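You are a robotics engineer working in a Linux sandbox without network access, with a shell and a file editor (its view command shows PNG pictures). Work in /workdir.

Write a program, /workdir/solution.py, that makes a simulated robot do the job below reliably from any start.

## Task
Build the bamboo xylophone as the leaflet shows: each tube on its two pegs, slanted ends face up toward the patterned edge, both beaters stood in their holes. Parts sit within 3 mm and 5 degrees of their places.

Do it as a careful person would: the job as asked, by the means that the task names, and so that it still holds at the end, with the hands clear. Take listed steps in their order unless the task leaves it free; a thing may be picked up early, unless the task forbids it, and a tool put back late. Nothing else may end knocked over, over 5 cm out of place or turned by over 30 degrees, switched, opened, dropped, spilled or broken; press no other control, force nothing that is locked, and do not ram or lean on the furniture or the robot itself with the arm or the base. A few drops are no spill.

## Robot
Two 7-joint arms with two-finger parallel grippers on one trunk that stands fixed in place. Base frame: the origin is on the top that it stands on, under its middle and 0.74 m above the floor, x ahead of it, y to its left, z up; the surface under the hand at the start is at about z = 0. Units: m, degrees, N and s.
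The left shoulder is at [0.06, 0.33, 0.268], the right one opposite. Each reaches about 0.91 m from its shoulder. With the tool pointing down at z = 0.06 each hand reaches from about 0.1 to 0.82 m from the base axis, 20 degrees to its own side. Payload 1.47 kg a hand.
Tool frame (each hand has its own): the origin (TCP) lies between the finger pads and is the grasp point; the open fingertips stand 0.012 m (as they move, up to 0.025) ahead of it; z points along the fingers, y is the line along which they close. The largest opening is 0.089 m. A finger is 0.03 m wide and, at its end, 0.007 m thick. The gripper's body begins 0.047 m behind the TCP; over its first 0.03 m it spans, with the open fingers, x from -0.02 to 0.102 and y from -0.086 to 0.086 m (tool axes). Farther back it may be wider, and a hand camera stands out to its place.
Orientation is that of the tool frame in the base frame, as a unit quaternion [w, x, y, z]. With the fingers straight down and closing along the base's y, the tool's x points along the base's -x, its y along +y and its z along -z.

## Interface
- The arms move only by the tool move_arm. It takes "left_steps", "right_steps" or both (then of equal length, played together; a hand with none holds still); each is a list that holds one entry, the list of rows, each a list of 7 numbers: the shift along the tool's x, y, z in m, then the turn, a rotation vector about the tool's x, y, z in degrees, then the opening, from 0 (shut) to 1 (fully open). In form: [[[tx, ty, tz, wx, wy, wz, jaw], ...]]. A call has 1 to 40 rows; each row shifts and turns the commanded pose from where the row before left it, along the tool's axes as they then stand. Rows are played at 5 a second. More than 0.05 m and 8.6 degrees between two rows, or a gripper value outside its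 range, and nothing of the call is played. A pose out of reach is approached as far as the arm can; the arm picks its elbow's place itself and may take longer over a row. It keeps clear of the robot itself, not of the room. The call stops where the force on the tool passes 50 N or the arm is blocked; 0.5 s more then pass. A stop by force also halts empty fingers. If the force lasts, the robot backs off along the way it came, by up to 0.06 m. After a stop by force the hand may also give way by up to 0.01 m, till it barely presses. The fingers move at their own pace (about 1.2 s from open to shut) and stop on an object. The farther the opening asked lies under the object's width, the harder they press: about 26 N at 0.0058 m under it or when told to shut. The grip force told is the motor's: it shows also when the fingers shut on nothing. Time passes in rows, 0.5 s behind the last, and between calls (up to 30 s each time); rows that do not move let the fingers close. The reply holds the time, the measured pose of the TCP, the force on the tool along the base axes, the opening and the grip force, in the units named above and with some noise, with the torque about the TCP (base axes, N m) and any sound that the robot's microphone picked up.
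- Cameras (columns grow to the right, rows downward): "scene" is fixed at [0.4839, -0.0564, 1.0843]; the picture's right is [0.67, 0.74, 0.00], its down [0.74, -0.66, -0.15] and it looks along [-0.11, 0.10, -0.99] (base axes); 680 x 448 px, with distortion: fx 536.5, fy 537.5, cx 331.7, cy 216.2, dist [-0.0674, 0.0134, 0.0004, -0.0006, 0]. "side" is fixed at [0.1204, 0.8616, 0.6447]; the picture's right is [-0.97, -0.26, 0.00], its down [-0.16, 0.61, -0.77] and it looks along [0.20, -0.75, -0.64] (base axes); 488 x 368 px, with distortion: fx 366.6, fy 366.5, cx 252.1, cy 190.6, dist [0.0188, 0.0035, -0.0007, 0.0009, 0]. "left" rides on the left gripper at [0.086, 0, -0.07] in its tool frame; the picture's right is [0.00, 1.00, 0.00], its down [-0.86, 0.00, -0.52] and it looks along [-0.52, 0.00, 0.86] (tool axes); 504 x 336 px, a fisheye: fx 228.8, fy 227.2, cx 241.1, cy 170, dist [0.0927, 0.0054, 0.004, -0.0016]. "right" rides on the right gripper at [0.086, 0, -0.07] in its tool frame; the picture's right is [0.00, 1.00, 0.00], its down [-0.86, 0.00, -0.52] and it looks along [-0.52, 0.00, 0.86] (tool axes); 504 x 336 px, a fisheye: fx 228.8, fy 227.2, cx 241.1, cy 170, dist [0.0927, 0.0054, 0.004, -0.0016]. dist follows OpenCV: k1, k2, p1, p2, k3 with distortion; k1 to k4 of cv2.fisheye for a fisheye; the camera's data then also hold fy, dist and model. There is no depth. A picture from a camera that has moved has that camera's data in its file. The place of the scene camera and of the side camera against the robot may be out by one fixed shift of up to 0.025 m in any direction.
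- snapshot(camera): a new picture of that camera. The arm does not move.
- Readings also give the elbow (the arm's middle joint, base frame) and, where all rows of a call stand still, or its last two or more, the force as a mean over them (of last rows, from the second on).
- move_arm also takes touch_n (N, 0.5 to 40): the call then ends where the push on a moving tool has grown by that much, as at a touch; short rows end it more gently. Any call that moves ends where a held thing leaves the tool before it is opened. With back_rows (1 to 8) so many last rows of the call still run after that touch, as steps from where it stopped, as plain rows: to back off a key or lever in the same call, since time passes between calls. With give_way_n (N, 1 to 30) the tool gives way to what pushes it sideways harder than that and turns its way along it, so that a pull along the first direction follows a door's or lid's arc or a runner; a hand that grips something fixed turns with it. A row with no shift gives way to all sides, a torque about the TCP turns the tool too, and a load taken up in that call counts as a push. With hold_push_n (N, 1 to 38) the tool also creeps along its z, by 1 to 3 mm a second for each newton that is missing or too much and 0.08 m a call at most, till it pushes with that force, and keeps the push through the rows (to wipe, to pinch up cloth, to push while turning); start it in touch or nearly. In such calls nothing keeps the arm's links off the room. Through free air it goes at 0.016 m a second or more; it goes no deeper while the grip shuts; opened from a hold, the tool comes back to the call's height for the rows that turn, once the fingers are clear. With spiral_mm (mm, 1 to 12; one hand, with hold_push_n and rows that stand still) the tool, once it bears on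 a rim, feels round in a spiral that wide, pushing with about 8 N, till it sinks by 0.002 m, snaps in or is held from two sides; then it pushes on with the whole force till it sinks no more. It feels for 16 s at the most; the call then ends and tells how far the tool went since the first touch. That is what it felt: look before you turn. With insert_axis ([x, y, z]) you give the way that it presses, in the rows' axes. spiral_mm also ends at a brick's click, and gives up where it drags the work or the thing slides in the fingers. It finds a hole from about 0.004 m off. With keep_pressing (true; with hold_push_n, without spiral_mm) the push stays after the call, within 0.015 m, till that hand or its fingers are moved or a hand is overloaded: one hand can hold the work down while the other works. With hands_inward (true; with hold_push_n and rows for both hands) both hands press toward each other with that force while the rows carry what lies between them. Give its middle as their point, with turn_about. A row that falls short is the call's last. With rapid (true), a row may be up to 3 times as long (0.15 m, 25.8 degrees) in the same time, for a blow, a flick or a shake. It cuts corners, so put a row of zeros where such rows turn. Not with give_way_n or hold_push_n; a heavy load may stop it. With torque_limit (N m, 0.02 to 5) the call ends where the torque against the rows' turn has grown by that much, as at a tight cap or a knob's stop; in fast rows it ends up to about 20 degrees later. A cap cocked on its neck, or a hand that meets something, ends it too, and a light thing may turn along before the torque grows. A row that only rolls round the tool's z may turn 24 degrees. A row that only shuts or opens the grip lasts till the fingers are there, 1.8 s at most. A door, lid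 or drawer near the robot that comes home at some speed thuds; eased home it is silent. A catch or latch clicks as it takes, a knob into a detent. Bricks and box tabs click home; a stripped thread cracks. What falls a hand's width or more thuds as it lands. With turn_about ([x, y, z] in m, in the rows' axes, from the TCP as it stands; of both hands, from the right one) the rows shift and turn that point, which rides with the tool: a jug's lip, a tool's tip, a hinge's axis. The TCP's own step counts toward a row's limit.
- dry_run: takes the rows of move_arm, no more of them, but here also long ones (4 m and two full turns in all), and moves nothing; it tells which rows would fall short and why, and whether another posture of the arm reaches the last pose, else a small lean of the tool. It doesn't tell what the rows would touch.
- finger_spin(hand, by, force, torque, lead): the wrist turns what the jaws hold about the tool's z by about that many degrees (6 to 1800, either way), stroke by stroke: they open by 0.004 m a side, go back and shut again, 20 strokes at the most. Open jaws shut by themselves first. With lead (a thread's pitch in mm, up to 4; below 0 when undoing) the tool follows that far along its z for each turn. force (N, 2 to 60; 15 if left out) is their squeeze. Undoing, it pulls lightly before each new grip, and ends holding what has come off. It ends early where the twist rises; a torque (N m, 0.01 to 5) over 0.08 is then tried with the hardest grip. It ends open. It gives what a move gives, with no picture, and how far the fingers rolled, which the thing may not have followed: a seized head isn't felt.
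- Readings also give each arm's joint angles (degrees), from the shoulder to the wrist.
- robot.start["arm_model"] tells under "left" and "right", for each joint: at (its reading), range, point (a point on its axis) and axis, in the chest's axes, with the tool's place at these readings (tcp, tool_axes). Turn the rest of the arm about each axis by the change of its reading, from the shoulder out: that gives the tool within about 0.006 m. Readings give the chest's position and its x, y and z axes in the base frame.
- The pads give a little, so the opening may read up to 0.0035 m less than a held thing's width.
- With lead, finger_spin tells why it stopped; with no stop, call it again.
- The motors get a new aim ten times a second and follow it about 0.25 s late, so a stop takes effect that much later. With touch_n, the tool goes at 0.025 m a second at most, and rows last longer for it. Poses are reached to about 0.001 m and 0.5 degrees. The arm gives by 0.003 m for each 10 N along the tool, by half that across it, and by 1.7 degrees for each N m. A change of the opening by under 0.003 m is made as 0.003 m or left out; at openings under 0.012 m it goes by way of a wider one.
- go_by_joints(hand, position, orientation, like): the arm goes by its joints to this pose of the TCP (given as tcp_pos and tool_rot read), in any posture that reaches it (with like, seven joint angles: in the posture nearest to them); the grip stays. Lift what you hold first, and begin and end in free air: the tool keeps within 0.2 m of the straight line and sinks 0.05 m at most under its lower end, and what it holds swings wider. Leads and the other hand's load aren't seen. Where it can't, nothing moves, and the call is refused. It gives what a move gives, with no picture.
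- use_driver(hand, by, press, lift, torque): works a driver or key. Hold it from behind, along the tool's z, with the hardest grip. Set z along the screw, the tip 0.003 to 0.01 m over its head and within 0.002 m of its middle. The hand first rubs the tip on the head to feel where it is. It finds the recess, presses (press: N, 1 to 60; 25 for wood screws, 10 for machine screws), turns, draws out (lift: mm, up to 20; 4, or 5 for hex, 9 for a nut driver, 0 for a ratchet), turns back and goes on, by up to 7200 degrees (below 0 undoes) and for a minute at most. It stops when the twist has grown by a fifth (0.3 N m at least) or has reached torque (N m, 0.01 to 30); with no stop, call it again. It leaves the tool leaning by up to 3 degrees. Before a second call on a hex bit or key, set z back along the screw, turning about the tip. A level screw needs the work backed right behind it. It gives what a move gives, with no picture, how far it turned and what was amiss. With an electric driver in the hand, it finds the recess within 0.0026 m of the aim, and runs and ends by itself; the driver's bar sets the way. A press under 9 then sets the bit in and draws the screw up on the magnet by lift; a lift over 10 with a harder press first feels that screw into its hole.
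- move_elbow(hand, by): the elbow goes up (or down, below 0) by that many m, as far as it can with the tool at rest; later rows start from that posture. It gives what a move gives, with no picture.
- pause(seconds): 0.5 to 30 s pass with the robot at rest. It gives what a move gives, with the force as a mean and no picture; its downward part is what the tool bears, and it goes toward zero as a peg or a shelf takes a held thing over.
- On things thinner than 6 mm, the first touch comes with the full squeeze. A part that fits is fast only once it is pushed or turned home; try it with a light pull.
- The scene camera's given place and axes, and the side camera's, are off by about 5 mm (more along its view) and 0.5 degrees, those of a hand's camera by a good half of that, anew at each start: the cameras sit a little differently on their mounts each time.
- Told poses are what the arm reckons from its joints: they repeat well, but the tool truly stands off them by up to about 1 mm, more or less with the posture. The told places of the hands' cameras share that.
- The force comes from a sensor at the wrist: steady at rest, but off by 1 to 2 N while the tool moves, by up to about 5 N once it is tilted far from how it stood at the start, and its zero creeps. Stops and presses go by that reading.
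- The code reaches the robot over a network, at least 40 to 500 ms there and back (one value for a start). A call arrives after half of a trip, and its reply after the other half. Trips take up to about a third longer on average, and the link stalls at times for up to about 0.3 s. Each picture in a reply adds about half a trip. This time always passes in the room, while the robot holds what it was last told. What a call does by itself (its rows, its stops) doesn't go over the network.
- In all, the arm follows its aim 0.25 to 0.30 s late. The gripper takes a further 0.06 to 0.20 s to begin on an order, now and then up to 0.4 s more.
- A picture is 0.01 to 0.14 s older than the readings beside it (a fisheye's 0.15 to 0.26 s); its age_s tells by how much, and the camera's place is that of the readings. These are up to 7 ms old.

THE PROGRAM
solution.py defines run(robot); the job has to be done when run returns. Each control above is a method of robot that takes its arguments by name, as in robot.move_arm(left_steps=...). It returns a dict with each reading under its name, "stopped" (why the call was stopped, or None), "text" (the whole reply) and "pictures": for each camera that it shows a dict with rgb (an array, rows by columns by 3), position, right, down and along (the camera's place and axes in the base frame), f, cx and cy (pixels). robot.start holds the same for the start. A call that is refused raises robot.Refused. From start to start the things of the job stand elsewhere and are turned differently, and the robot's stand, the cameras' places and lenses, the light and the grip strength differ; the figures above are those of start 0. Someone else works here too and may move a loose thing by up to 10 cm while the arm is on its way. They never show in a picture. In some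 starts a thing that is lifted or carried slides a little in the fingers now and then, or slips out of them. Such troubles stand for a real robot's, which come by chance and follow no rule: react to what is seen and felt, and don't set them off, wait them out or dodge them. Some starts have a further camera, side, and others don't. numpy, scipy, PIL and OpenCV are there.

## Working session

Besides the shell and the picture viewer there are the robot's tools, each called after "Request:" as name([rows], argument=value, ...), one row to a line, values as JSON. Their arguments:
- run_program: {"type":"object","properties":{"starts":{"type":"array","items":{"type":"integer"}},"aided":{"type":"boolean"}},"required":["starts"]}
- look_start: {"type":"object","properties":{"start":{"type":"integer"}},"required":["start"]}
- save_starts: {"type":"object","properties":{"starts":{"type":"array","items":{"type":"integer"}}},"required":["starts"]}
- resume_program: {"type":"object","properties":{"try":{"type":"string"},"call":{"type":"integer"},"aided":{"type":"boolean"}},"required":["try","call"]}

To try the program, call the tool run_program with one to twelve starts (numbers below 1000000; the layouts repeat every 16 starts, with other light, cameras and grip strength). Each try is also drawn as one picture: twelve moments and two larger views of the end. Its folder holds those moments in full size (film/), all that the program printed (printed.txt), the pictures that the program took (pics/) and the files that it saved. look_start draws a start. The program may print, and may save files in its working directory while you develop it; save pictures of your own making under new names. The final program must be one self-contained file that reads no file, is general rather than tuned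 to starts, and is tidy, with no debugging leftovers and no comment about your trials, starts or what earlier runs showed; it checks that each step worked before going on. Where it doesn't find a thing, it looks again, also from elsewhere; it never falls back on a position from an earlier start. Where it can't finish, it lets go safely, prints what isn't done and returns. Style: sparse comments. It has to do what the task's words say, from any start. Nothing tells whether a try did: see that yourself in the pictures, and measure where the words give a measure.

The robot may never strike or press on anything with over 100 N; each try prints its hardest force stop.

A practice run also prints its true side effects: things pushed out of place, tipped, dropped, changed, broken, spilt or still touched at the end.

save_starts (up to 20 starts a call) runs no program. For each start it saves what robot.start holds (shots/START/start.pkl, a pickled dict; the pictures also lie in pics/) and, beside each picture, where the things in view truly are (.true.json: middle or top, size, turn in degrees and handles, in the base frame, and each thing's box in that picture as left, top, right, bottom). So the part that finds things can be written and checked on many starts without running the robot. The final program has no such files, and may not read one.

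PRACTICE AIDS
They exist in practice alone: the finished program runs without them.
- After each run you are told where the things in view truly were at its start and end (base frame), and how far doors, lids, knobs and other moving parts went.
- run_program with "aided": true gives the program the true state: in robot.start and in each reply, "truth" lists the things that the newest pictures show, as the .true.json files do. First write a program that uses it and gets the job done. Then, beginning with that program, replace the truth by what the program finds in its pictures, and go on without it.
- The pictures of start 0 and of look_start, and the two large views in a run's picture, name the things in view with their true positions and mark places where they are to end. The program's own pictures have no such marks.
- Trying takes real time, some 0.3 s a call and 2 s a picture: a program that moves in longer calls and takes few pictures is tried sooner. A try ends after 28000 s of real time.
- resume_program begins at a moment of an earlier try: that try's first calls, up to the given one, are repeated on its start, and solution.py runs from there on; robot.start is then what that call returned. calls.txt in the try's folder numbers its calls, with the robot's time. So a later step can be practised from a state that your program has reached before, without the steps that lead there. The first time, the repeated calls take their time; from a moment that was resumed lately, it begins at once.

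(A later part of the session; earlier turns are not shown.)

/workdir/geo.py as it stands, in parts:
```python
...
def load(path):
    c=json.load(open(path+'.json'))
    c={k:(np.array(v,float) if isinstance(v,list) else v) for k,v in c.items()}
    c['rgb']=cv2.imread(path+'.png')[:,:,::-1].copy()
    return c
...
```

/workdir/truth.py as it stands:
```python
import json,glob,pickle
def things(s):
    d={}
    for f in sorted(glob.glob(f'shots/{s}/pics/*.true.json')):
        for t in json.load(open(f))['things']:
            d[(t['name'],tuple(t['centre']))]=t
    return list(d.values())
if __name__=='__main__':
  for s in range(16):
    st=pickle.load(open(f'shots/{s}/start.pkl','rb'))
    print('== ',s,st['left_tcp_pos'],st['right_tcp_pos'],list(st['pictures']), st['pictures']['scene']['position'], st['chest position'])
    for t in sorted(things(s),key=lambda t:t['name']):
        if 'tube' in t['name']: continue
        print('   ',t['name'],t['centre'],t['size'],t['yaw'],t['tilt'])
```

```bash
cd /workdir && cat p4_job.py
```

```text
# ---------------------------------------------------------------- the job

TABLE = np.array([[-0.05, -0.9], [0.75, 0.9]])
ON_TABLE = (4, 4, 0.5, 0.12, 0.12, 2)
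PROBES = 0.0013 * np.array([(0, 0), (0, 0), (1, 0), (-1, 0), (0, 1), (0, -1), (2, 0), (-2, 0), (1, 1), (-1, -1), (1, -1), (-1, 1)])
ROBOT_BALLS = np.vstack([np.c_[grid([0.06], [-0.33, 0.33], np.arange(0, 0.2, 0.02)), [0.065, *[0.053] * 9] * 2],
                         np.c_[grid([0.06], [-0.33, 0.33], [0.22, 0.26, 0.3]), [0.08] * 6],
                         np.c_[grid([0], [0], np.arange(0, 0.3, 0.03)), [0.055] * 10]])


def flat(pose):
    return shift(pose[:3, 3] * (1, 1, 0)) @ turn(Z * heading(pose))


def nearest(poses, pose):
    return min(poses, key=lambda other: np.dot(gap(other, pose), (1, 1e-3)))


def lean(tool):
    """How far the line along which the fingers close is off level."""
    return np.degrees(np.arcsin(tool[2, 1]))


def backed_off(tool, distance):
    """The tool moved upward within the plane of its fingers."""
    return shift(distance * unit(Z - tool[2, 1] * tool[:3, 1])) @ tool


class Grasp:
    """A tool pose in a part's frame, the width between the fingers there, and how awkward it is."""

    def __init__(self, tips, width, awkward, seats=True):
        self.pose, self.width, self.awkward, self.seats = tips @ shift(-fingertip(width) * Z), width, awkward, seats
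        self.opening, self.release = width + 0.012, width + 0.005


def fingertips(depth, yaw, pitch):
    """Fingertips that reach this far under the origin with their lower corner."""
    return downward((0.015 * np.sin(np.radians(abs(pitch))) - depth) * Z, yaw, pitch)


class Part:
    """A thing of the job. Its place is kept relative to the base that it sits on, if there is one."""
    telling = 0

    def __init__(self, name, shape):
        self.name, self.shape = name, shape
        self.place = self.base = None

    @property
    def pose(self):
        return self.place if self.base is None else self.base.pose @ self.place

    def put(self, pose, base=None):
        self.place, self.base = pose if base is None else inv(base.pose) @ pose, base

    def balls(self, pose=None):
        return np.c_[apply(self.pose if pose is None else pose, self.shape.balls[:, :3]), self.shape.balls[:, 3]]

    def stance(self):
        """The frame that the grasps refer to."""
        return self.pose


class Trestle(Part):
    depth, lying, held = BOARD_TOP - TRESTLE_FOOT, (4, 4, 0.7, 1, 0.2, 3), (1.5, 0.7, 1.5, 1.5, 1.5, 1)

    def grasps(self):
        for yaw, pitch in product((0, 180), (0, 15, -15, 30, -30)):
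            yield Grasp(shift(RAIL * Z) @ fingertips(0.01, yaw, pitch), 0.0116, abs(pitch) / 10 + (yaw == 180))


class Tube(Part):
    depth, lying, held = PEG_TIP[0] - CUSHION[0], (4, 4, 0.5, 10, 0.3, 3), (1.5, 0.7, 1, 6, 1.5, 0.7)

    def stance(self):
        return frame(self.pose[:3, 3], self.pose[:3, 0], Z - self.pose[2, 0] * self.pose[:3, 0])

    def grasps(self):
        for yaw, pitch, roll, along in product((0, 180), (0, 15, -15, 30, -30), (0, 8, -8, 16, -16), (0, 0.03, -0.03)):
            tips = shift(along * X) @ turn(X * roll) @ fingertips(min(0.006, 0.008 - 0.00035 * abs(roll)), yaw, pitch)
            seats = not along and abs(lean(inv(self.pose) @ self.stance() @ tips)) < 7
            yield Grasp(tips, 2 * TUBE_RADIUS, abs(pitch) / 10 + abs(roll) / 8 + abs(along) * 50, seats)


class Beater(Part):
    telling = 1
    depth, lying, held = BOARD_TOP - BEATER_FOOT, (4, 4, 0.5, 0.5, 0.5, 0.01), (0.7, 0.7, 1, 2.5, 2.5, 0.01)

    def grasps(self):
        for yaw, pitch in product(range(0, 360, 45), (0, 15, -15, 30, -30)):
            yield Grasp(shift(BEATER_HEAD * Z) @ fingertips(0.009, yaw, pitch), 0.016, abs(pitch) / 10)


class Job:
    def __init__(self, robot):
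        self.arms = [Arm(robot, 'right'), Arm(robot, 'left')]
        self.board, self.stand = Part('board', board_shape()), Part('stand', stand_shape())
        self.trestles = [Trestle(f'trestle {k + 1}', trestle_shape()) for k in range(2)]
        self.tubes = [Tube(f'{NAMES[k]} tube', tube_shape(k)) for k in range(8)]
        self.beaters = [Beater(f'beater {k + 1}', beater_shape()) for k in range(2)]
        self.parts = self.trestles + self.tubes + self.beaters
        self.fixed = ROBOT_BALLS
        self.holding = None

    def room(self, without=None):
        things = [self.board, self.stand] + self.parts
        return Room(np.vstack([self.fixed] + [p.balls() for p in things if p.pose is not None and p is not without]))

    def rods(self, without, whole=False):
        others = [p for p in self.parts if p.pose is not None and p is not without and not (whole and p.base is without)]
        return np.vstack([NO_RODS] + [placed_rods(p.shape, p.pose) for p in others])

    # ---- getting about

    def rise(self, arm):
        if arm.pose[2, 3] > TRAVEL_HEIGHT - 0.005:
            return
        room = self.room()
        for entry in self.entries(arm, arm.aim):
            way = self.way_down(entry, arm.aim, room, arm.jaw, strict=False)
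            if way and arm.follow(arm.joints, way[::-1], room) is not None and arm.can_follow(way[::-1]):
                return arm.go(way[::-1])
        print('   no planned way up')  #D
        arm.move([shift((TRAVEL_HEIGHT - arm.aim[2, 3]) * Z) @ arm.aim])

    def take_turn(self, arm):
        """Parks the other arm and lifts this one to the travel height."""
        for other in self.arms:
            self.rise(other)
            if other is not arm and not other.parked:
                other.parked = other.jump(downward((0.19, 0.81 * other.side, 0.45), 180 + 75 * other.side))

    @staticmethod
    def entries(arm, pose):
        """Poses at the travel height from which to go down to this one."""
        out = (pose[:3, 3] - arm.shoulder) * (1, 1, 0)
        for inward, sideways in ((0, 0), (0.06, 0), (0.03, 0.07), (0.03, -0.07), (0.14, 0), (-0.06, 0)):
            place = (np.clip(norm(out), 0.22, 0.56) - inward) * unit(out) + sideways * np.cross(Z, unit(out))
            yield shift(place - out + (TRAVEL_HEIGHT - pose[2, 3]) * Z) @ pose

    @staticmethod
    def way_down(entry, pose, room, opening, strict=True):
        least = min(0.008, room.clearance(pose, opening) - 0.001)
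        for above in (0.06, 0.15, 0) if least > 0.002 or not strict else ():
            way = [entry, backed_off(pose, min(above, entry[2, 3] - pose[2, 3])), pose]
            poses = line_of_poses(*way[:2], 0.02, 10) + line_of_poses(*way[1:], 0.02, 10)
            if all(room.clearance(p, opening) >= least for p in poses):
                return way

    def ways_to(self, arm, pose, opening):
        """Yields ways down to a pose, with the joint angles at their top and at their end."""
        room = self.room()
        for entry in self.entries(arm, pose):
            way = self.way_down(entry, pose, room, opening)
            for joints in arm.postures(entry)[:16:15] if way else []:
                last = arm.follow(joints, way, room)
                if last is not None:
                    yield way, joints, last

    def visit(self, arm, pose):
        """Takes the empty hand to a pose and returns the views from the travel height and from there."""
        self.take_turn(arm)
        for way, joints, _ in self.ways_to(arm, pose, arm.jaw):
            if arm.jump(way[0], joints) and arm.can_follow(way):
                high = arm.look()
                arm.go(way)
                return [high, arm.look()]
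        return []

    # ---- finding things

    def survey(self):
        views = {}
        for arm in self.arms:
            self.take_turn(arm)
            arm.grip(WIDEST)
            tool = downward(0 * Z, 90 * arm.side, -31)
            views[arm] = []
            for x, y in ((0.26, -0.1), (0.46, 0.12), (0.44, 0.42), (0.26, 0.66)):
                if arm.jump(shift(np.array([x, y * arm.side, 0.48]) - apply(tool, [0.086, 0, -0.07])) @ tool):
                    views[arm].append(arm.look())
        return views

    def find_board(self, views, area=TABLE):
        for _, pose in search(self.board.shape, views, area, keep=3):
            pose, found = max((fit(self.board.shape, pose @ turn(Z * yaw), views, (8, 8, 2, 0.3, 0.3, 4)) for yaw in (0, 180)), key=lambda f: f[1][1])
            print('   board', show(pose), found)  #D
            if found[1] > 0.3:
                self.board.put(flat(pose))
                return True
        return False

    def find_stand(self, views):
        members = [(p, shift([x, y, 0])) for pair, x in ((self.trestles, 0.0135), (self.beaters, -0.1115)) for p, y in zip(pair, (0.024, -0.024))]
        for score, pose in search(combined(self.stand.shape, [(p.shape, place) for p, place in members]), views, TABLE)[:1]:
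            if score > 0.35:
                for part, place in members:
                    part.place, part.base = place, self.stand
                pose, found = fit(self.stand.shape, pose, views, (6, 6, 0.5, 0.2, 0.2, 4), members=self.members(self.stand))
                self.stand.put(flat(pose))
                print('   stand', show(pose), found)  #D

    def find_tube(self, tube, views, area=TABLE):
        for score, pose in search(tube.shape, views, area, keep=3)[:1]:
            if score > 0.6:
                pose, found = max((fit(tube.shape, pose @ turn(Z * yaw), views, tube.lying) for yaw in (0, 180)), key=lambda f: f[1][2])
                tube.put(pose)
                print('  ', tube.name, round(score, 2), show(tube.pose), found)  #D

    def calibrate(self, arm, views):
        """Looks at the board from opposite sides, high and low, to learn how the camera sits."""
        arm.grip(WIDEST)
        room, middle = self.room(), self.board.pose[:3, 3]
        out = (middle - arm.shoulder) * (1, 1, 0)
        middle = middle - unit(out) * (norm(out) - np.clip(norm(out), 0.27, 0.55))
        options = []
        for height, yaw in product((0.15, 0.19, 0.23), range(0, 180, 30)):
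            pair = [downward(middle + height * Z, yaw + side) for side in (0, 180)]
            options.append((height - min(min(room.clearance(p, WIDEST) for p in pair), 0.05) * 2, pair))
        for _, pair in sorted(options, key=lambda option: option[0]):
            if all(next(self.ways_to(arm, pose, WIDEST), None) for pose in pair):
                break
        visits = [self.visit(arm, pose) for pose in pair]
        before = arm.mount  #D
        arm.mount, pose, found = calibrate(self.board.shape, self.board.pose, arm.mount, [[v] for v in views] + list(zip(*visits)))
        print('   mount', arm.name, show(inv(before) @ arm.mount), show(pose), found)  #D
        self.board.put(flat(pose))
        for view in sum(visits, views):
            view.remount(arm.mount)
        return sum(visits, [])

    def get_to_know(self):
        views = self.survey()
        every = [view for arm in self.arms for view in views[arm]]
        shape = leaflet_shape()
        leaflets = find_leaflets(shape, every)
        self.fixed = np.vstack([ROBOT_BALLS] + [Part('leaflet', shape).balls(pose) for pose in leaflets])
        if not self.find_board(every):
            raise Setback('the board was not found')
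        self.find_stand(every)
        for arm in self.arms[::-1]:
            every += self.calibrate(arm, views[arm])
        self.find_stand(every)
        for tube in self.tubes:
            self.find_tube(tube, every)

    def members(self, base):
        return [(p.shape, p.place) for p in self.parts if p.base is base]

    def refit(self, part, view, spreads, start=None, whole=False):
        """Where a part is in a picture, near where it is thought to be, or None if it doesn't show there."""
        start = part.pose if start is None else start
        pose, found = fit(part.shape, start, [view], spreads, self.rods(part, whole), (6, 4, 2, 2), self.members(part) if whole else [])
        print('   refit', part.name, show(inv(start @ shift(part.shape.centre)) @ pose @ shift(part.shape.centre)), found)  #D
        return pose if found[part.telling] > 0.45 else None

    def check_board(self, view, whole):
        pose = self.refit(self.board, view, ON_TABLE, flat(self.board.pose), whole)
        if pose is None:
            raise Setback('the board is not where it was')
        self.board.put(pose)

    # ---- planning

    def seats(self, part):
        """The poses in which a part sits in its place."""
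        if part in self.tubes:
            k = self.tubes.index(part)
            back, front = sorted((apply(t.pose, [PEG_X[k], 0, CUSHION[k]]) for t in self.trestles), key=lambda p: -dot(p, self.board.pose[:3, 1]))
            up = self.board.pose[:3, 2]
            return [frame((back + front) / 2 + TUBE_RADIUS * up, front - back, up)]
        if part in self.trestles:
            ends = [np.c_[holes, (0, 0)] for holes in LEG_HOLES]
            seats = [frame(pair.mean(0), pair[1] - pair[0], Z) for pair in ends]
        else:
            seats = [shift([x, y, 0]) @ turn(Z * yaw) for x, y in BEATER_HOLES for yaw in range(0, 360, 45)]
        taken = [p.pose[:3, 3] for p in self.parts if p.base is self.board and p is not part and type(p) is type(part)]
        seats = [self.board.pose @ seat for seat in seats]
        return [seat for seat in seats if all(norm(seat[:3, 3] - other) > 0.02 for other in taken)]

    def free_spots(self, tube):
        """Roomy places on the table from which a tube can be taken straight to its seat."""
        room, seat, options = self.room(tube), self.seats(tube)[0], []
        above = downward(0.02 * Z, 0)
        arms = [arm for arm in self.arms if len(arm.postures(seat @ above))] or self.arms
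        for x, y, yaw in grid(np.arange(0.14, 0.5, 0.03), np.arange(-0.6, 0.61, 0.03), np.arange(0, 180, 45)):
            spot = shift([x, y, TUBE_RADIUS]) @ turn(Z * yaw)
            if any(0.24 < norm((spot[:3, 3] - arm.shoulder)[:2]) < 0.62 for arm in arms):
                space = min(room.gaps(tube.balls(spot)).min(), 0.04)
                if space > 0.014 and all(norm((spot[:3, 3] - arm.shoulder)[:2]) > 0.17 for arm in self.arms):
                    options.append((gap(spot, tube.pose)[0] + gap(spot, seat)[0] / 2 - 12 * space, spot))
        spots = []
        for _, spot in sorted(options, key=lambda option: option[0]):
            if len(spots) < 10 and all(gap(spot, other)[0] > 0.05 for other in spots) and room.clearance(shift(0.03 * Z) @ spot @ above, 0.03) > 0.012:
                spots.append(spot)
        return spots + [spot @ turn(Z * 180) for spot in spots]

    def plans(self, part, seating):
        """Yields an arm, a grasp, the way down to it with its first posture, and a place that can be reached with it."""
        room, picks, options = self.room(part), [], []
        grasps = [grasp for grasp in part.grasps() if grasp.seats or not seating]
        places = self.seats(part) if seating else self.free_spots(part)
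        for arm, grasp in product(self.arms, grasps):
            tool = part.stance() @ grasp.pose
            space = room.clearance(backed_off(tool, 0.003), grasp.opening), room.clearance(backed_off(tool, 0.05), grasp.opening)
            for joints in arm.postures(tool)[:1] if min(space) > 0.001 else []:
                cramped = max(0.02 - space[1], 0) * 150
                picks.append((grasp.awkward + cramped + arm.strain(joints) + 0.3 * arm.parked, arm, grasp, joints))
        for arm in self.arms:
            for cost, _, grasp, first in sorted((pick for pick in picks if pick[1] is arm), key=lambda pick: pick[0])[:16]:
                hold = inv(part.pose) @ part.stance() @ grasp.pose
                for k, place in enumerate(places):
                    for last in arm.postures(place @ hold)[:1] if room.clearance(place @ hold, grasp.release) > -0.001 else []:
                        options.append((cost + arm.strain(last) + abs(last[6] - first[6]) / 200 + (not seating) * k % 10 / 10, arm, grasp, hold, place))
        print('   options', len(picks), len(options))  #D
        tried = []
        for cost, arm, grasp, hold, place in sorted(options, key=lambda option: option[0]):
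            tool, over = part.pose @ hold, shift((part.depth + 0.015) * Z) @ place @ hold
            lifted = backed_off(tool, 0.035)
            if tried.count((arm, grasp)) < 3:
                tried.append((arm, grasp))
                for way, top, joints in islice(self.ways_to(arm, backed_off(tool, 0.05), grasp.opening), 1):
                    joints = arm.follow(joints, [tool, lifted], room)
                    route = joints is not None and next(find_routes(arm, joints, room, lifted, over, grasp.width, part.balls(inv(hold))), None)
                    if route and arm.follow(route[1], [place @ hold], room) is not None:
                        print('   plan', seating, arm.name, show(grasp.pose), round(cost, 2), top, route[1], 'height %.2f' % max(p[2, 3] for p in route[0]))  #D
                        tried += [(arm, grasp)] * 3
                        yield arm, grasp, way, top, place

    # ---- handling

    def pick(self, part, arm, grasp, way, top):
        self.take_turn(arm)
        arm.grip(grasp.opening)
        if not arm.jump(way[0], top) or not arm.can_follow(way + [part.stance() @ grasp.pose]):
            return False
        arm.look()  #D
        arm.go(way)
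        for height in (0.03, None):
            pose = self.refit(part, arm.look(), part.lying)
            if pose is None:
                raise Setback(f'the {part.name} is not where it was')
            part.put(pose, part.base)
            target = part.stance() @ grasp.pose
            if height:
                arm.go([backed_off(target, height)])
        arm.go([backed_off(target, 0.02), target], step=0.005, touch_n=4)
        print('   at pick', show(inv(target) @ arm.pose), arm.force)  #D
        self.holding = inv(arm.pose) @ part.pose
        self.holding[1, 3] -= (inv(arm.pose) @ target)[1, 3]
        arm.grip(0)
        print('   gripped', arm.opening, arm.force, show(inv(target) @ arm.pose))  #D
        if not -0.004 < arm.opening - grasp.width < 0.002:
            raise Setback(f'the {part.name} was missed')
        part.put(part.pose)
        arm.go([backed_off(arm.aim, 0.018)], step=0.004)
        arm.go([backed_off(arm.aim, 0.017)])
        return True

    def check_hold(self, part, arm, view):
        if arm.opening < 0.005:
            raise Setback(f'the {part.name} slipped out')
        pose, found = fit(part.shape, arm.pose @ self.holding, [view], part.held, reaches=(9, 5, 3, 2, 2))
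        c = shift(part.shape.centre); print('   held', show(inv(self.holding @ c) @ inv(arm.pose) @ pose @ c), found, arm.opening)  #D
        self.holding = inv(arm.pose) @ pose
        part.put(pose)

    def carry(self, part, arm, grasp, place):
        over = shift((part.depth + 0.015) * Z) @ place @ inv(self.holding)
        if part in self.trestles:
            over = shift(0.015 * unit(self.board.pose[:3, 3] - place[:3, 3])) @ over
        for poses, _ in find_routes(arm, arm.joints, self.room(part), arm.aim, over, grasp.width, part.balls(self.holding)):
            if arm.can_follow(poses[len(poses) % 2::2][-38:] + [place @ inv(self.holding)]):
                return arm.go(poses)
        raise Setback(f'there is no way to carry the {part.name}')

    def lay_down(self, part, arm, grasp, place):
        self.check_hold(part, arm, arm.look())
        target = place @ inv(self.holding)
        arm.go([backed_off(target, 0.01)], step=0.01)
        stopped = arm.move([backed_off(target, -0.002)], step=0.002, touch_n=3)
        print('   laid', show(inv(target) @ arm.pose), arm.force, stopped and stopped[:80])  #D
        part.put(place)
        self.let_go(arm, grasp.opening)
        self.refit(part, arm.look(), part.lying)  #D

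    def let_go(self, arm, opening):
        arm.grip(opening)
        self.holding = None
        arm.go([backed_off(arm.aim, 0.05)], step=0.01)

    def sight(self, part, arm, seat):
        """Measures the held part and its seat in one picture."""
        view = arm.look()
        self.check_hold(part, arm, view)
        self.check_board(view, part in self.tubes)
        seat = nearest(self.seats(part), seat)
        print('   align', show(inv(seat) @ part.pose))  #D
        return seat

    def insert(self, part, arm, grasp, seat):
        """Lowers a part into its seat; if it meets a rim, it is lifted and tried a little to the side."""
        seat, hover = self.sight(part, arm, seat), shift((part.depth + 0.004) * Z)
        arm.go([shift(0.002 * Z) @ hover @ seat @ inv(self.holding)], step=0.01)
        for x, y in PROBES:
            seat = self.sight(part, arm, seat)
            if apply(inv(seat) @ part.pose, part.shape.feet)[:, 2].max() - part.shape.feet[0, 2] < part.depth / 3:
                part.put(seat, self.board)
                self.let_go(arm, grasp.release)
                view = arm.look()  #D
                self.check_board(view, True)  #D
                self.refit(part, view, (1, 1, 1, 2, 2, 1))  #D
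                return
            target = seat @ inv(self.holding)
            target = shift(x * np.cross(target[:3, 1], Z) + y * target[:3, 1]) @ target
            arm.go([hover @ target], step=0.005)
            stopped = arm.move([shift(-0.002 * Z) @ target], step=0.0015, touch_n=3)
            print('   down', x, y, (arm.pose - target)[:3, 3] * 1000, arm.force, stopped and stopped[:80])  #D
        raise Setback(f'the {part.name} does not go into its seat')

    def advance(self, part):
        """Takes a part to its seat or, if no arm can do that, a tube to a better place on the table."""
        for seating in (True, False) if part in self.tubes else (True,):
            for arm, grasp, way, top, place in islice(self.plans(part, seating), 8):
                if self.pick(part, arm, grasp, way, top):
                    self.check_hold(part, arm, arm.look())
                    self.carry(part, arm, grasp, place)
                    return (self.insert if seating else self.lay_down)(part, arm, grasp, place)
        raise Setback(f'no arm can take the {part.name}')


def run(robot):
    job = Job(robot)
    job.get_to_know()
    for part in job.parts:
        for _ in range(3):
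            if part.base is not job.board:
                print('==', part.name, job.arms[0].reply['t'], job.arms[1].reply['t'])  #D
                job.advance(part)
    job.take_turn(None)
```

```bash
cd /workdir && cat p5_dev.py rs.py mkstate.py t4.py ed.py dv.py pv.py zm.py sm.py; ls runs | tail -30
```

```text
import pickle, traceback, time, base64
np.set_printoptions(precision=2, suppress=True, linewidth=170)
LOG, MOVES, JOB, STATES = [], [], [], {}
RESUME = globals().get('RESUME')
def show(pose):
    return np.r_[pose[:3, 3] * 1000, Rotation.from_matrix(pose[:3, :3]).as_euler('ZYX', degrees=True)]
def everything(j):
    return [j.board, j.stand] + j.parts
def record(arm, picture):
    p = dict(picture); p.update(name=arm.name, pose={arm.name: (arm.pose[:3, 3], arm.pose[:3, :3])}, width={arm.name: arm.opening}, mount=arm.mount)
    j = JOB[0]
    p['parts'] = {t.name: t.pose for t in everything(j)}; p['holding'] = j.holding; p['aim'] = arm.aim
    p['bases'] = {t.name: t.base and t.base.name for t in everything(j)}
    print('   [pic %d c%d t=%.0f]' % (len(LOG), arm.robot.count, arm.reply['t']), end='')
    LOG.append(p)
def state(j):
    return dict(parts={t.name: (t.place, t.base and t.base.name) for t in everything(j)}, holding=j.holding,
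                arms=[(a.mount, a.aim, a.jaw, a.parked) for a in j.arms])
class Counting:
    def __init__(self, robot):
        self.robot, self.count, self.start, self.Refused = robot, RESUME['call'] if RESUME else 0, robot.start, robot.Refused
    def __getattr__(self, name):
        def call(**kw):
            if JOB and hasattr(JOB[0], 'holding'): STATES[self.count] = state(JOB[0])
            self.count += 1
            return getattr(self.robot, name)(**kw)
        return call
_run, _init = run, Job.__init__
def _new(self, robot):
    JOB.append(self)
    if RESUME:
        robot.start = dict(robot.pause(seconds=0.5)); robot.start['pictures'] = {n: dict(position=[0, 0, 0], right=[1, 0, 0], along=[0, 0, 1]) for n in ('left', 'right')}
    _init(self, robot)
    if RESUME:
        names = {t.name: t for t in everything(self)}
        for n, (place, base) in RESUME['parts'].items(): names[n].place, names[n].base = place, names.get(base)
        for a, (a.mount, aim, a.jaw, a.parked) in zip(self.arms, RESUME['arms']): a.aim = aim if gap(aim, a.pose)[0] < 0.002 else a.pose
        self.fixed, self.holding = RESUME['fixed'], RESUME['holding']
        self.get_to_know = (lambda: TEST(self)) if 'TEST' in globals() else (lambda: self.recover(next(p for p in self.parts if p.base is not self.board)))
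Job.__init__ = _new
def run(robot):
    import io, contextlib
    out = io.StringIO(); t0 = time.process_time(); robot = Counting(robot)
    with contextlib.redirect_stdout(out):
        try:
            _run(robot)
        except SystemExit:
            pass
        except Exception:
            traceback.print_exc(file=out)
    STATES[robot.count] = state(JOB[0]); STATES['fixed'] = JOB[0].fixed
    open('dev.txt', 'w').write(out.getvalue())
    pickle.dump(LOG, open('log.pkl', 'wb')); pickle.dump(MOVES, open('moves.pkl', 'wb')); pickle.dump(STATES, open('states.pkl', 'wb'))
    lines = [l[:150] for l in out.getvalue().splitlines() if not l.startswith((' ', '=='))]
    print('\n'.join(lines[-8:])); print('cpu', round(time.process_time() - t0), 'pics', len(LOG))
# rs.py RUN CALL [test.py]: dev solution.py that resumes with the job's state at that call
import sys,pickle,base64,os,numpy as np
run,call=sys.argv[1],int(sys.argv[2]); d=f'runs/{run}'
if os.path.exists(d+'/states.pkl'):
    S=pickle.load(open(d+'/states.pkl','rb')); st=dict(S[call],fixed=S['fixed'],call=call)
else:
    st=pickle.load(open(d+'/made.pkl','rb')); st['call']=call
src=''.join(open(f).read() for f in ('p1_geom.py','p2_vision.py','p3_motion.py','p4_job.py'))
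src+="\n\nimport pickle, base64\nRESUME = pickle.loads(base64.b64decode('%s'))\n"%base64.b64encode(pickle.dumps(st)).decode()
if len(sys.argv)>3: src+=open(sys.argv[3]).read()
open('solution.py','w').write(src+open('p5_dev.py').read())
import sys,re
exec(open('solution.py').read())
run=sys.argv[1]; L=pickle.load(open(f'runs/{run}/log.pkl','rb')); P=L[-1]['parts']
lf=[list(map(float,re.findall(r'-?[\d.]+',l.split('leaflet')[1]))) for l in open(f'runs/{run}/dev.txt') if 'leaflet' in l]
fixed=np.vstack([ROBOT_BALLS]+[Part('l',leaflet_shape()).balls(shift([v[1]/1000,v[2]/1000,0])@turn(Z*v[4])) for v in lf if v[0]>0.6])
parts={}
for n,p in P.items():
    b=None
    if n not in('board','stand'):
        if (abs(apply(inv(P['board']),p[:3,3])[:2])<(0.14,0.07)).all() and ('tube' not in n or p[2,3]>0.06): b='board'
        elif 'tube' not in n: b='stand'
    parts[n]=(p if b is None else inv(P[b])@p,b)
M={l['name']:l['mount'] for l in L}
pickle.dump(dict(parts=parts,holding=None,fixed=fixed,arms=[(M[n],np.eye(4),0.03 if n!=L[-1]['name'] else 0,n!=L[-1]['name']) for n in('right','left')]),open(f'runs/{run}/made.pkl','wb'))
print({n:b for n,(p,b) in parts.items()})
def TEST(job):
    arm = job.arms[1]
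    arm.grip(0.05)
    for k in range(3):
        arm.look()
    arm.go([shift([-0.03, 0.05, 0.0]) @ arm.aim]); arm.look()
    arm.robot.pause(seconds=10); arm.look()
    arm.robot.snapshot(camera='scene')
    raise SystemExit
def sub(f,a,b):
    f={'1':'p1_geom.py','2':'p2_vision.py','3':'p3_motion.py','4':'p4_job.py','5':'p5_dev.py'}.get(str(f),f)
    s=open(f).read(); assert s.count(a)==1,(f,a,s.count(a)); open(f,'w').write(s.replace(a,b))
def block(f,start,end,new):
    f={'1':'p1_geom.py','2':'p2_vision.py','3':'p3_motion.py','4':'p4_job.py','5':'p5_dev.py'}.get(str(f),f)
    s=open(f).read(); assert s.count(start)==1,(start,s.count(start)); a=s.index(start); b=s.index(end,a+1) if end else len(s)
    open(f,'w').write(s[:a]+new+s[b:])
import pickle, numpy as np, cv2
exec(open('p1_geom.py').read()); exec(open('p2_vision.py').read())
from geo import save, sheet, gam
np.set_printoptions(precision=2,suppress=True,linewidth=170)
def mkview(p,mount=np.eye(4)):
    h=p['name']; T=shift(p['pose'][h][0]); T[:3,:3]=p['pose'][h][1]
    if norm(mount[:3,3])<0.05: mount=inv(T)@frame(p['position'],p['right'],np.array(p['along']))@mount
    return View(p,T,p['width'][h],mount)
def show(pose): return np.r_[pose[:3,3]*1000,Rotation.from_matrix(pose[:3,:3]).as_euler('ZYX',degrees=True)]
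def draw(v,items,s=3,others=NO_RODS,crop=True,mask=False):
    im=gam(np.clip(v.rgb*130,0,255).astype(np.uint8))
    if mask: im=(im*(0.6+0.4*v.mask[...,None])).astype(np.uint8)
    im=cv2.resize(im,None,fx=s,fy=s,interpolation=cv2.INTER_CUBIC); U=[]
    for sh,pose in items:
        P,N,C,G=v.outline(sh,pose,others)
        if not len(P): continue
        off,px=v.edges(P,N,C,2)
        u,w=v.project(P); u=(u+.5)*s-.5; w=(w+.5)*s-.5; U.append(np.c_[u,w])
        for a,b,o in zip(u,w,off):
            cv2.circle(im,(int(round(a)),int(round(b))),1,(255,0,0) if np.isnan(o) else (0,255,0) if abs(o)<0.9 else (0,0,255),-1)
    if crop and U:
        U=np.vstack(U); a=np.maximum(U.min(0)-25,0).astype(int); b=(U.max(0)+25).astype(int); im=im[a[1]:b[1],a[0]:b[0]]
    return np.ascontiguousarray(im)
SH={'board':board_shape(),'stand':stand_shape()}
for k in range(2): SH[f'trestle {k+1}']=trestle_shape(); SH[f'beater {k+1}']=beater_shape()
for k in range(8): SH[f'{NAMES[k]} tube']=tube_shape(k)
def runlog(r):
    import glob
    return pickle.load(open(sorted(glob.glob(f'runs/{r}*/log.pkl'),key=len)[0],'rb'))
def lv(L,k): return mkview(L[k],L[k]['mount'])
# pv.py run scale cols pic[:names[:from]] ...
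from dv import *
import sys
L=runlog(sys.argv[1]); s=float(sys.argv[2]); ims=[]
for a in sys.argv[4:]:
    a=a.split(':'); k=int(a[0]); v=lv(L,k); P=L[min(int(a[2]) if len(a)>2 else k+1,len(L)-1)]['parts']
    names=[n for n in P if len(a)>1 and any(x and x in n for x in a[1].split(','))]
    im=draw(v,[(SH[n],P[n]) for n in names if P[n] is not None],s=s,crop=False); cv2.putText(im,str(k),(5,20),0,0.7,(0,255,255),2); ims.append(im)
sheet(ims,'o',cols=int(sys.argv[3]))
# zm.py run scale cols pic:x0,y0,x1,y1 ...   (raw zoom)
from dv import *
import sys
L=runlog(sys.argv[1]); s=float(sys.argv[2]); ims=[]
for a in sys.argv[4:]:
    k,b=a.split(':'); b=list(map(int,b.split(',')))
    im=gam(np.asarray(L[int(k)]['rgb'])[b[1]:b[3],b[0]:b[2]]); im=np.ascontiguousarray(cv2.resize(im,None,fx=s,fy=s,interpolation=cv2.INTER_CUBIC))
    cv2.putText(im,k,(5,20),0,0.7,(0,255,255),2); ims.append(im)
sheet(ims,'o',cols=int(sys.argv[3]))
# sm.py RUNPREFIX : one line per part
import sys,glob,re
for pre in sys.argv[1:]:
  for d in sorted(glob.glob(f'runs/{pre}*/dev.txt')):
    out=[d.split('/')[1]]
    for l in open(d):
        l=re.sub(r'\s*\[pic [^\]]*\]','',l.rstrip()); s=l.strip()
        if l.startswith('=='): out.append('| '+l.split()[1][:3]+(l.split()[2] if l.split()[2] in '12' else ''))
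        elif s.startswith('plan'):
            n=re.findall(r'-?[\d.]+',s); out.append(s.split()[2][0]+('*' if 'False' in s else '')+(f'p{float(n[4]):.0f}' if abs(float(n[4]))>1 else ''))
        elif s.startswith('down'): out.append('%.0f'%float(re.findall(r'-?[\d.]+',s)[4]))
        elif s.startswith('dry run'): out.append('x')
        elif s.startswith('refused'): out.append('R')
        elif s and not l.startswith(' ') and not re.match(r'^(leaflet|board|stand|refit|held|groups|mount)',s) and 'Traceback' not in s: out.append('<'+s[-70:]+'>')
    print(' '.join(out))
002_start5
003_start5
004_start5
005_start0
005_start14
005_start4
005_start5
005_start6
005_start8
006_start5
007_start5
008_start1
008_start2
008_start5
009_start1
009_start3
009_start7
009_start9
010_start7
```

View /workdir/start0/pics/000_scene.png

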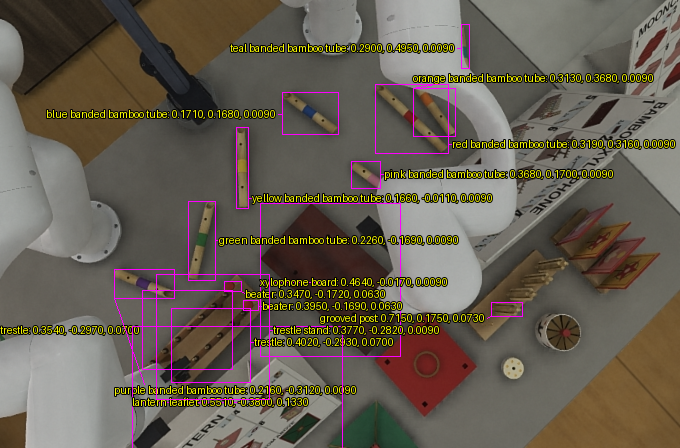

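```bash
cd /workdir && grep -n -A28 '== trestle 1' runs/009_start1/dev.txt | cut -c1-190; grep -A60 '== beater 1' runs/009_start1/dev.txt | cut -c1-190; grep stand runs/009_start1/dev.txt; python3 pv.py 009_start1 2 2 106:beater,stand 107:beater,stand
```

```text
28:== trestle 1 92.4 73.4
29-   options 14 28
30-   plan True right [ -0.     0.    91.78 180.     0.   180.  ] 0.56 [ 15.26 -27.82  -0.93 119.87  -0.44  87.94 -74.  ] [ 19.44   3.34  37.06 133.36  -2.85  43.92  39.44] height 0.24
31-   [pic 16 t=128]   [pic 17 t=132]   refit trestle 1 [-0.75 -0.26  0.08  0.24 -0.02  0.12] [0.79 0.66 0.  ]
32-   [pic 18 t=134]   refit trestle 1 [-0.22 -0.13  0.43  0.04 -0.05  0.18] [0.76 0.68 0.  ]
33-   at pick [ 0.28 -0.46  0.2  -0.13  0.07 -0.03] [ 0.2 -0.1  0.3]
34-   gripped 0.0112 [ 0.3 -0.3  0.2] [ 0.28 -0.46  0.2  -0.13  0.07 -0.03]
35-   [pic 19 t=140]   held [-0.64  0.2   1.93  0.22  6.27 -1.08] [0.74 0.43 0.  ] 0.0112
36-   [pic 20 t=146]   held [ 0.99 -0.08 -1.94  0.55 -0.24  3.27] [0.76 0.39 0.  ] 0.0112
37-   refit board [ 0.22  0.41  0.35 -0.03  0.02 -0.01] [0.92 0.92 0.  ]
38-   align [ -1.4  -11.05  25.22   0.74   0.04   3.37]
39-   off [ 1.28 -1.03 -3.91  0.12 -0.02  0.22] None
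40-   [pic 21 t=149]   held [ 0.54  0.1  -2.7  -0.42  0.01 -2.92] [0.74 0.45 0.  ] 0.0112
41-   refit board [ 0.03 -0.09  0.62 -0.01  0.05  0.02] [0.95 0.91 0.  ]
42-   align [-0.84 -4.82 18.83 -0.54 -0.15 -3.18]
43-   down 0.0 0.0 [ 1.11  0.93 15.41] [0.2 0.  0.6] stopped in row 4 (right hand): the force on the tool changed by as much as was a
44-   [pic 22 t=152]   held [ 0.66 -0.26 -2.74 -0.77 -0.1  -1.77] [0.69 0.68 0.  ] 0.0112
45-   refit board [ 0.   -0.11  0.4  -0.03  0.06  0.01] [0.95 0.91 0.  ]
46-   align [-0.86 -3.73 12.95 -0.79 -0.04 -2.14]
47-   down 0.0 0.0 [-0.2  -0.04  0.71] [ 0.6 -0.2  0.7] stopped in row 13 (right hand): the force on the tool changed by as much as was 
48-   [pic 23 t=157]   held [ 0.01  0.04 -0.01  0.07 -0.08  0.18] [0.73 0.73 0.  ] 0.0112
49-   refit board [0.14 0.26 0.24 0.02 0.04 0.01] [0.95 0.91 0.  ]
50-   align [ 0.17  0.08  0.96  0.18 -0.11  0.2 ]
51-   [pic 24 t=161]   refit board [ 0.44 -0.22  0.15  0.04  0.02  0.04] [0.86 0.76 0.  ]
52-   refit trestle 1 [-0.02 -0.02  0.36  0.06 -0.65  0.04] [0.84 0.71 0.  ]
53-== trestle 2 161.2 73.4
54-   options 16 16
55-   plan True right [ -0.     0.    91.78 180.     0.   180.  ] 0.75 [ 16.32 -36.6    0.16 125.8    0.09  90.8  -72.  ] [ 20.48  17.26  44.61 120.12 -16.19  48.57  69.  ] height 0.24
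56-   [pic 25 t=169]   [pic 26 t=173]   refit trestle 2 [-0.76 -0.3   0.2   0.31  0.02  0.29] [0.83 0.68 0.  ]
== beater 1 548.2 506.1
   options 62 512
   plan True right [ -0.    0.  132.2 135.    0.  180. ] 0.01 [ 33.02 -17.76  -0.61 111.7   -0.19  86.06 -11.  ] [ 41.57  17.7    7.18 105.79  -2.52  56.74  -7.4 ] height 0.21
   [pic 97 t=557]   [pic 98 t=560]   refit beater 1 [ 1.02  3.02 -0.2  -0.   -0.47  0.37] [0.25 0.89 0.  ]
   [pic 99 t=562]   refit beater 1 [ 0.36 -0.28 -0.22 -0.    0.64 -0.73] [0.28 0.89 0.  ]
   at pick [ 0.04  0.26  0.08  0.01  0.12 -0.12] [ 0.1 -0.3  0.3]
   gripped 0.0156 [-0.2  0.   0.3] [-0.1   0.26  0.18  0.01  0.12 -0.12]
   [pic 100 t=569]   held [-0.06 -0.03 -0.89  0.01  1.13  0.73] [0.36 0.8  0.5 ] 0.0156
   [pic 101 t=574]   held [ 0.21 -0.18 -0.3   0.02 -1.43 -1.82] [0.69 0.8  0.62] 0.0156
   refit board [ 0.86  0.34  0.01  0.15  0.01 -0.01] [0.61 0.91 0.  ]
   align [ 2.57 -3.61 28.45  0.03 -1.19 -1.86]
   [pic 102 t=576]   held [ 0.25 -0.09 -0.19  0.    0.11  0.04] [0.75 0.8  0.62] 0.0156
   refit board [-0.33 -0.32  0.07 -0.15  0.01  0.  ] [0.57 0.9  0.  ]
   align [ 0.12  0.37 19.7   0.02  0.13  0.22]
   down 0.0 0.0 [-0.15  0.46 10.9 ] [-0.1  0.2  0. ] stopped in row 8 (right hand): the force on the tool changed by as much as was a
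   [pic 103 t=580]   held [ 0.05 -0.15 -0.24  0.   -0.57 -0.28] [0.76 0.8  0.62] 0.0156
   refit board [ 0.47  0.29 -0.    0.23  0.    0.  ] [0.6  0.62 0.  ]
   align [ 0.72 -0.13 10.75 -0.05 -0.48 -0.16]
   down 0.0 0.0 [ 0.05 -0.06 -1.25] [-0.1  0.   0.2] None
   [pic 104 t=585]   held [ 0.1   0.02 -0.16  0.04 -2.18 -2.15] [0.82 0.8  0.62] 0.0156
   refit board [-0.33 -0.18  0.05 -0.18  0.01  0.  ] [0.64 0.52 0.  ]
   align [ 4.52 -4.13 -1.13  0.   -2.2  -1.97]
   [pic 105 t=590]   refit board [ 0.12  0.42  0.76  0.04 -0.02  0.  ] [0.81 0.47 0.84]
   refit beater 1 [-0.89  1.75 -1.28  0.03 -1.9  -2.  ] [0.91 0.89 0.62]
== beater 2 589.7 506.1
   options 78 256
   plan True right [  0.    0.  132.2  45.    0.  180. ] 0.01 [ 35.93 -25.15   0.59 117.85   0.25  87.3   83.  ] [44.68 23.15  8.73 97.81 -3.95 59.36 87.39] height 0.24
   [pic 106 t=597]   [pic 107 t=600]   refit beater 2 [ 0.28 -1.1   0.06  0.    0.07  0.15] [0.28 0.19 0.  ]
Traceback (most recent call last):
  File "solution.py", line 1330, in run
    _run(robot)
    ~~~~^^^^^^^
  File "solution.py", line 1304, in run
    job.advance(part)
    ~~~~~~~~~~~^^^^^^
  File "solution.py", line 1290, in advance
    if self.pick(part, arm, grasp, way, top):
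       ~~~~~~~~~^^^^^^^^^^^^^^^^^^^^^^^^^^^^
  File "solution.py", line 1207, in pick
    raise Setback(f'the {part.name} is not where it was')
<run_path>.Setback: the beater 2 is not where it was
   stand [ 357.29 -237.37   -0.52  -91.27    0.01   -0.06] [0.62 0.38 0.  ]
   stand [ 357.47 -235.94   -0.22  -91.55   -0.04   -0.08] [0.64 0.53 0.12]
```

View /workdir/v/o.png

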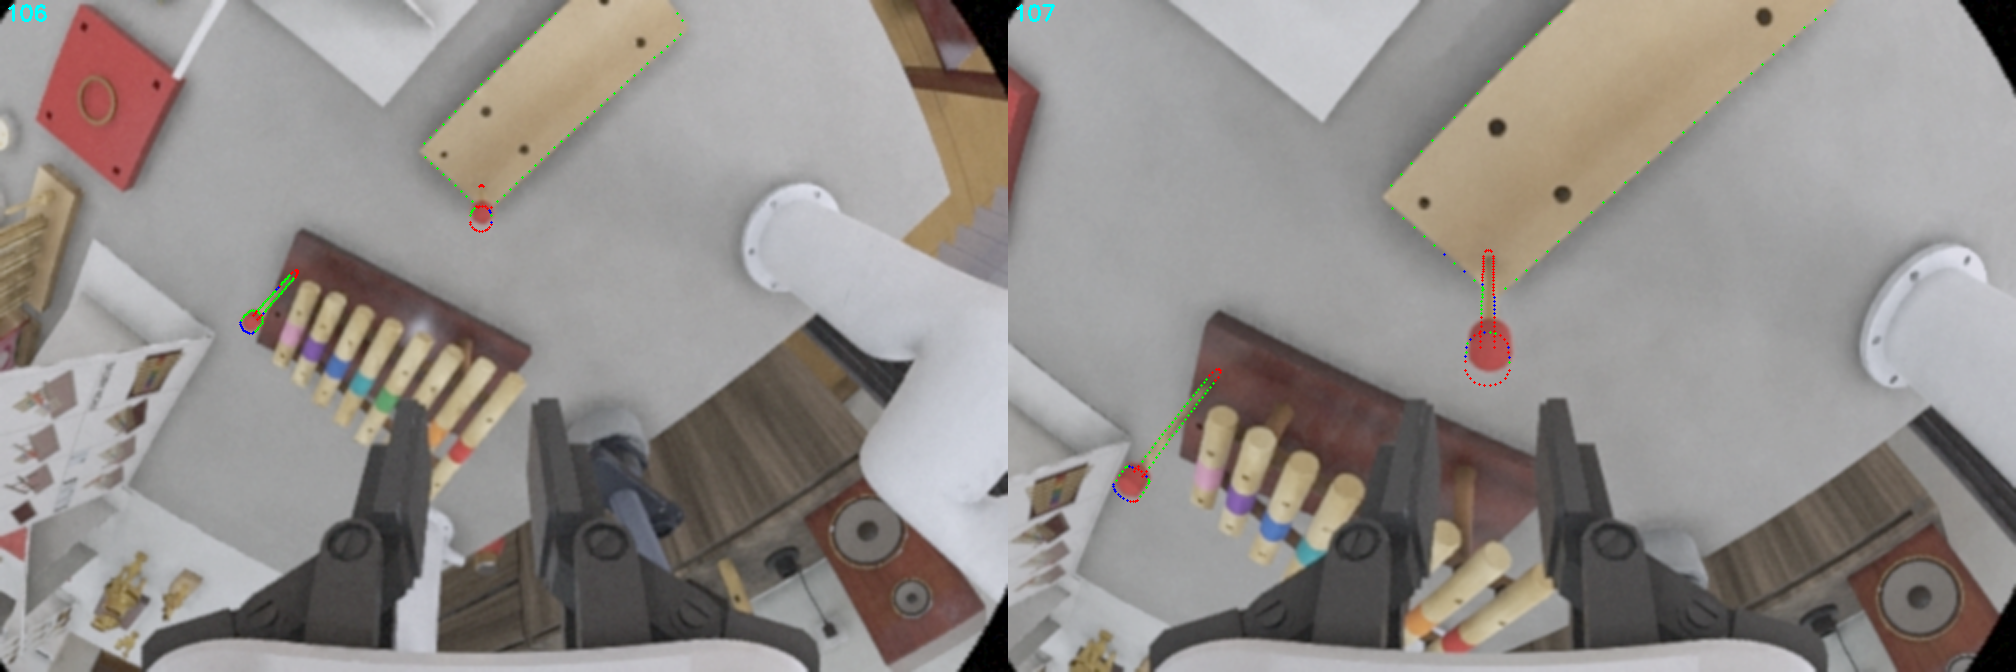

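```bash
cd /workdir && ls runs/009_start1 runs/009_start1/film | head -50; cat runs/009_start1/printed.txt | tail -20; grep -rl "beater" runs/009_start1 --include=*.json --include=*.txt | head; python3 - <<'E'
from truth import *
import json,glob
for s in range(16):
    T=json.load(open(glob.glob(f'shots/{s}/pics/*scene*.true.json')[0]))
    if s==0: print(str(T)[:1500])
E
```

```text
runs/009_start1:
calls.txt
dev.txt
film
film.png
log.pkl
moves.pkl
pics
printed.txt
solution.py

runs/009_start1/film:
00_0s.png
01_25s.png
02_59s.png
03_84s.png
04_136s.png
05_174s.png
06_209s.png
07_264s.png
08_325s.png
09_403s.png
10_497s.png
11_600s.png
Traceback (most recent call last):
<run_path>.Setback: the beater 2 is not where it was
cpu 48 pics 108
runs/009_start1/dev.txt
runs/009_start1/printed.txt
{'time_s': 0.0, 'things': [{'name': 'xylophone board', 'centre': [0.464, -0.017, 0.009], 'size': [0.28, 0.15, 0.018], 'yaw': -174.0, 'tilt': 0, 'foot_top_z': [0.0, 0.018], 'box': [260, 203, 400, 356]}, {'name': 'trestle', 'centre': [0.354, -0.297, 0.07], 'size': [0.217, 0.016, 0.127], 'yaw': -86.0, 'tilt': 0, 'foot_top_z': [0.006, 0.133], 'box': [142, 290, 232, 369]}, {'name': 'beater', 'centre': [0.347, -0.172, 0.063], 'size': [0.016, 0.016, 0.118], 'yaw': -86.0, 'tilt': 2, 'foot_top_z': [0.004, 0.122], 'box': [224, 281, 241, 291]}, {'name': 'trestle', 'centre': [0.402, -0.293, 0.07], 'size': [0.217, 0.016, 0.127], 'yaw': -86.0, 'tilt': 0, 'foot_top_z': [0.006, 0.133], 'box': [171, 308, 250, 382]}, {'name': 'beater', 'centre': [0.395, -0.169, 0.063], 'size': [0.016, 0.016, 0.118], 'yaw': -86.0, 'tilt': 2, 'foot_top_z': [0.004, 0.122], 'box': [243, 300, 258, 310]}, {'name': 'pink banded bamboo tube', 'centre': [0.368, 0.17, 0.009], 'size': [0.018, 0.11, 0.018], 'yaw': 101.0, 'tilt':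 0, 'foot_top_z': [0.0, 0.018], 'box': [351, 161, 380, 188]}, {'name': 'purple banded bamboo tube', 'centre': [0.216, -0.312, 0.009], 'size': [0.018, 0.122, 0.018], 'yaw': 117.0, 'tilt': 0, 'foot_top_z': [0.0, 0.018], 'box': [114, 269, 174, 298]}, {'name': 'blue banded bamboo tube', 'centre': [0.171, 0.168, 0.009], 'size': [0.018, 0.134, 0.018], 'yaw': -79.0, 'tilt': 0, 'foot_top_z': [0.0, 0.018], 'box': [282, 92, 338, 134]}, {'name': 'teal banded bamboo tube', 'centre': [0.29, 0.495, 0.009], 'size
```

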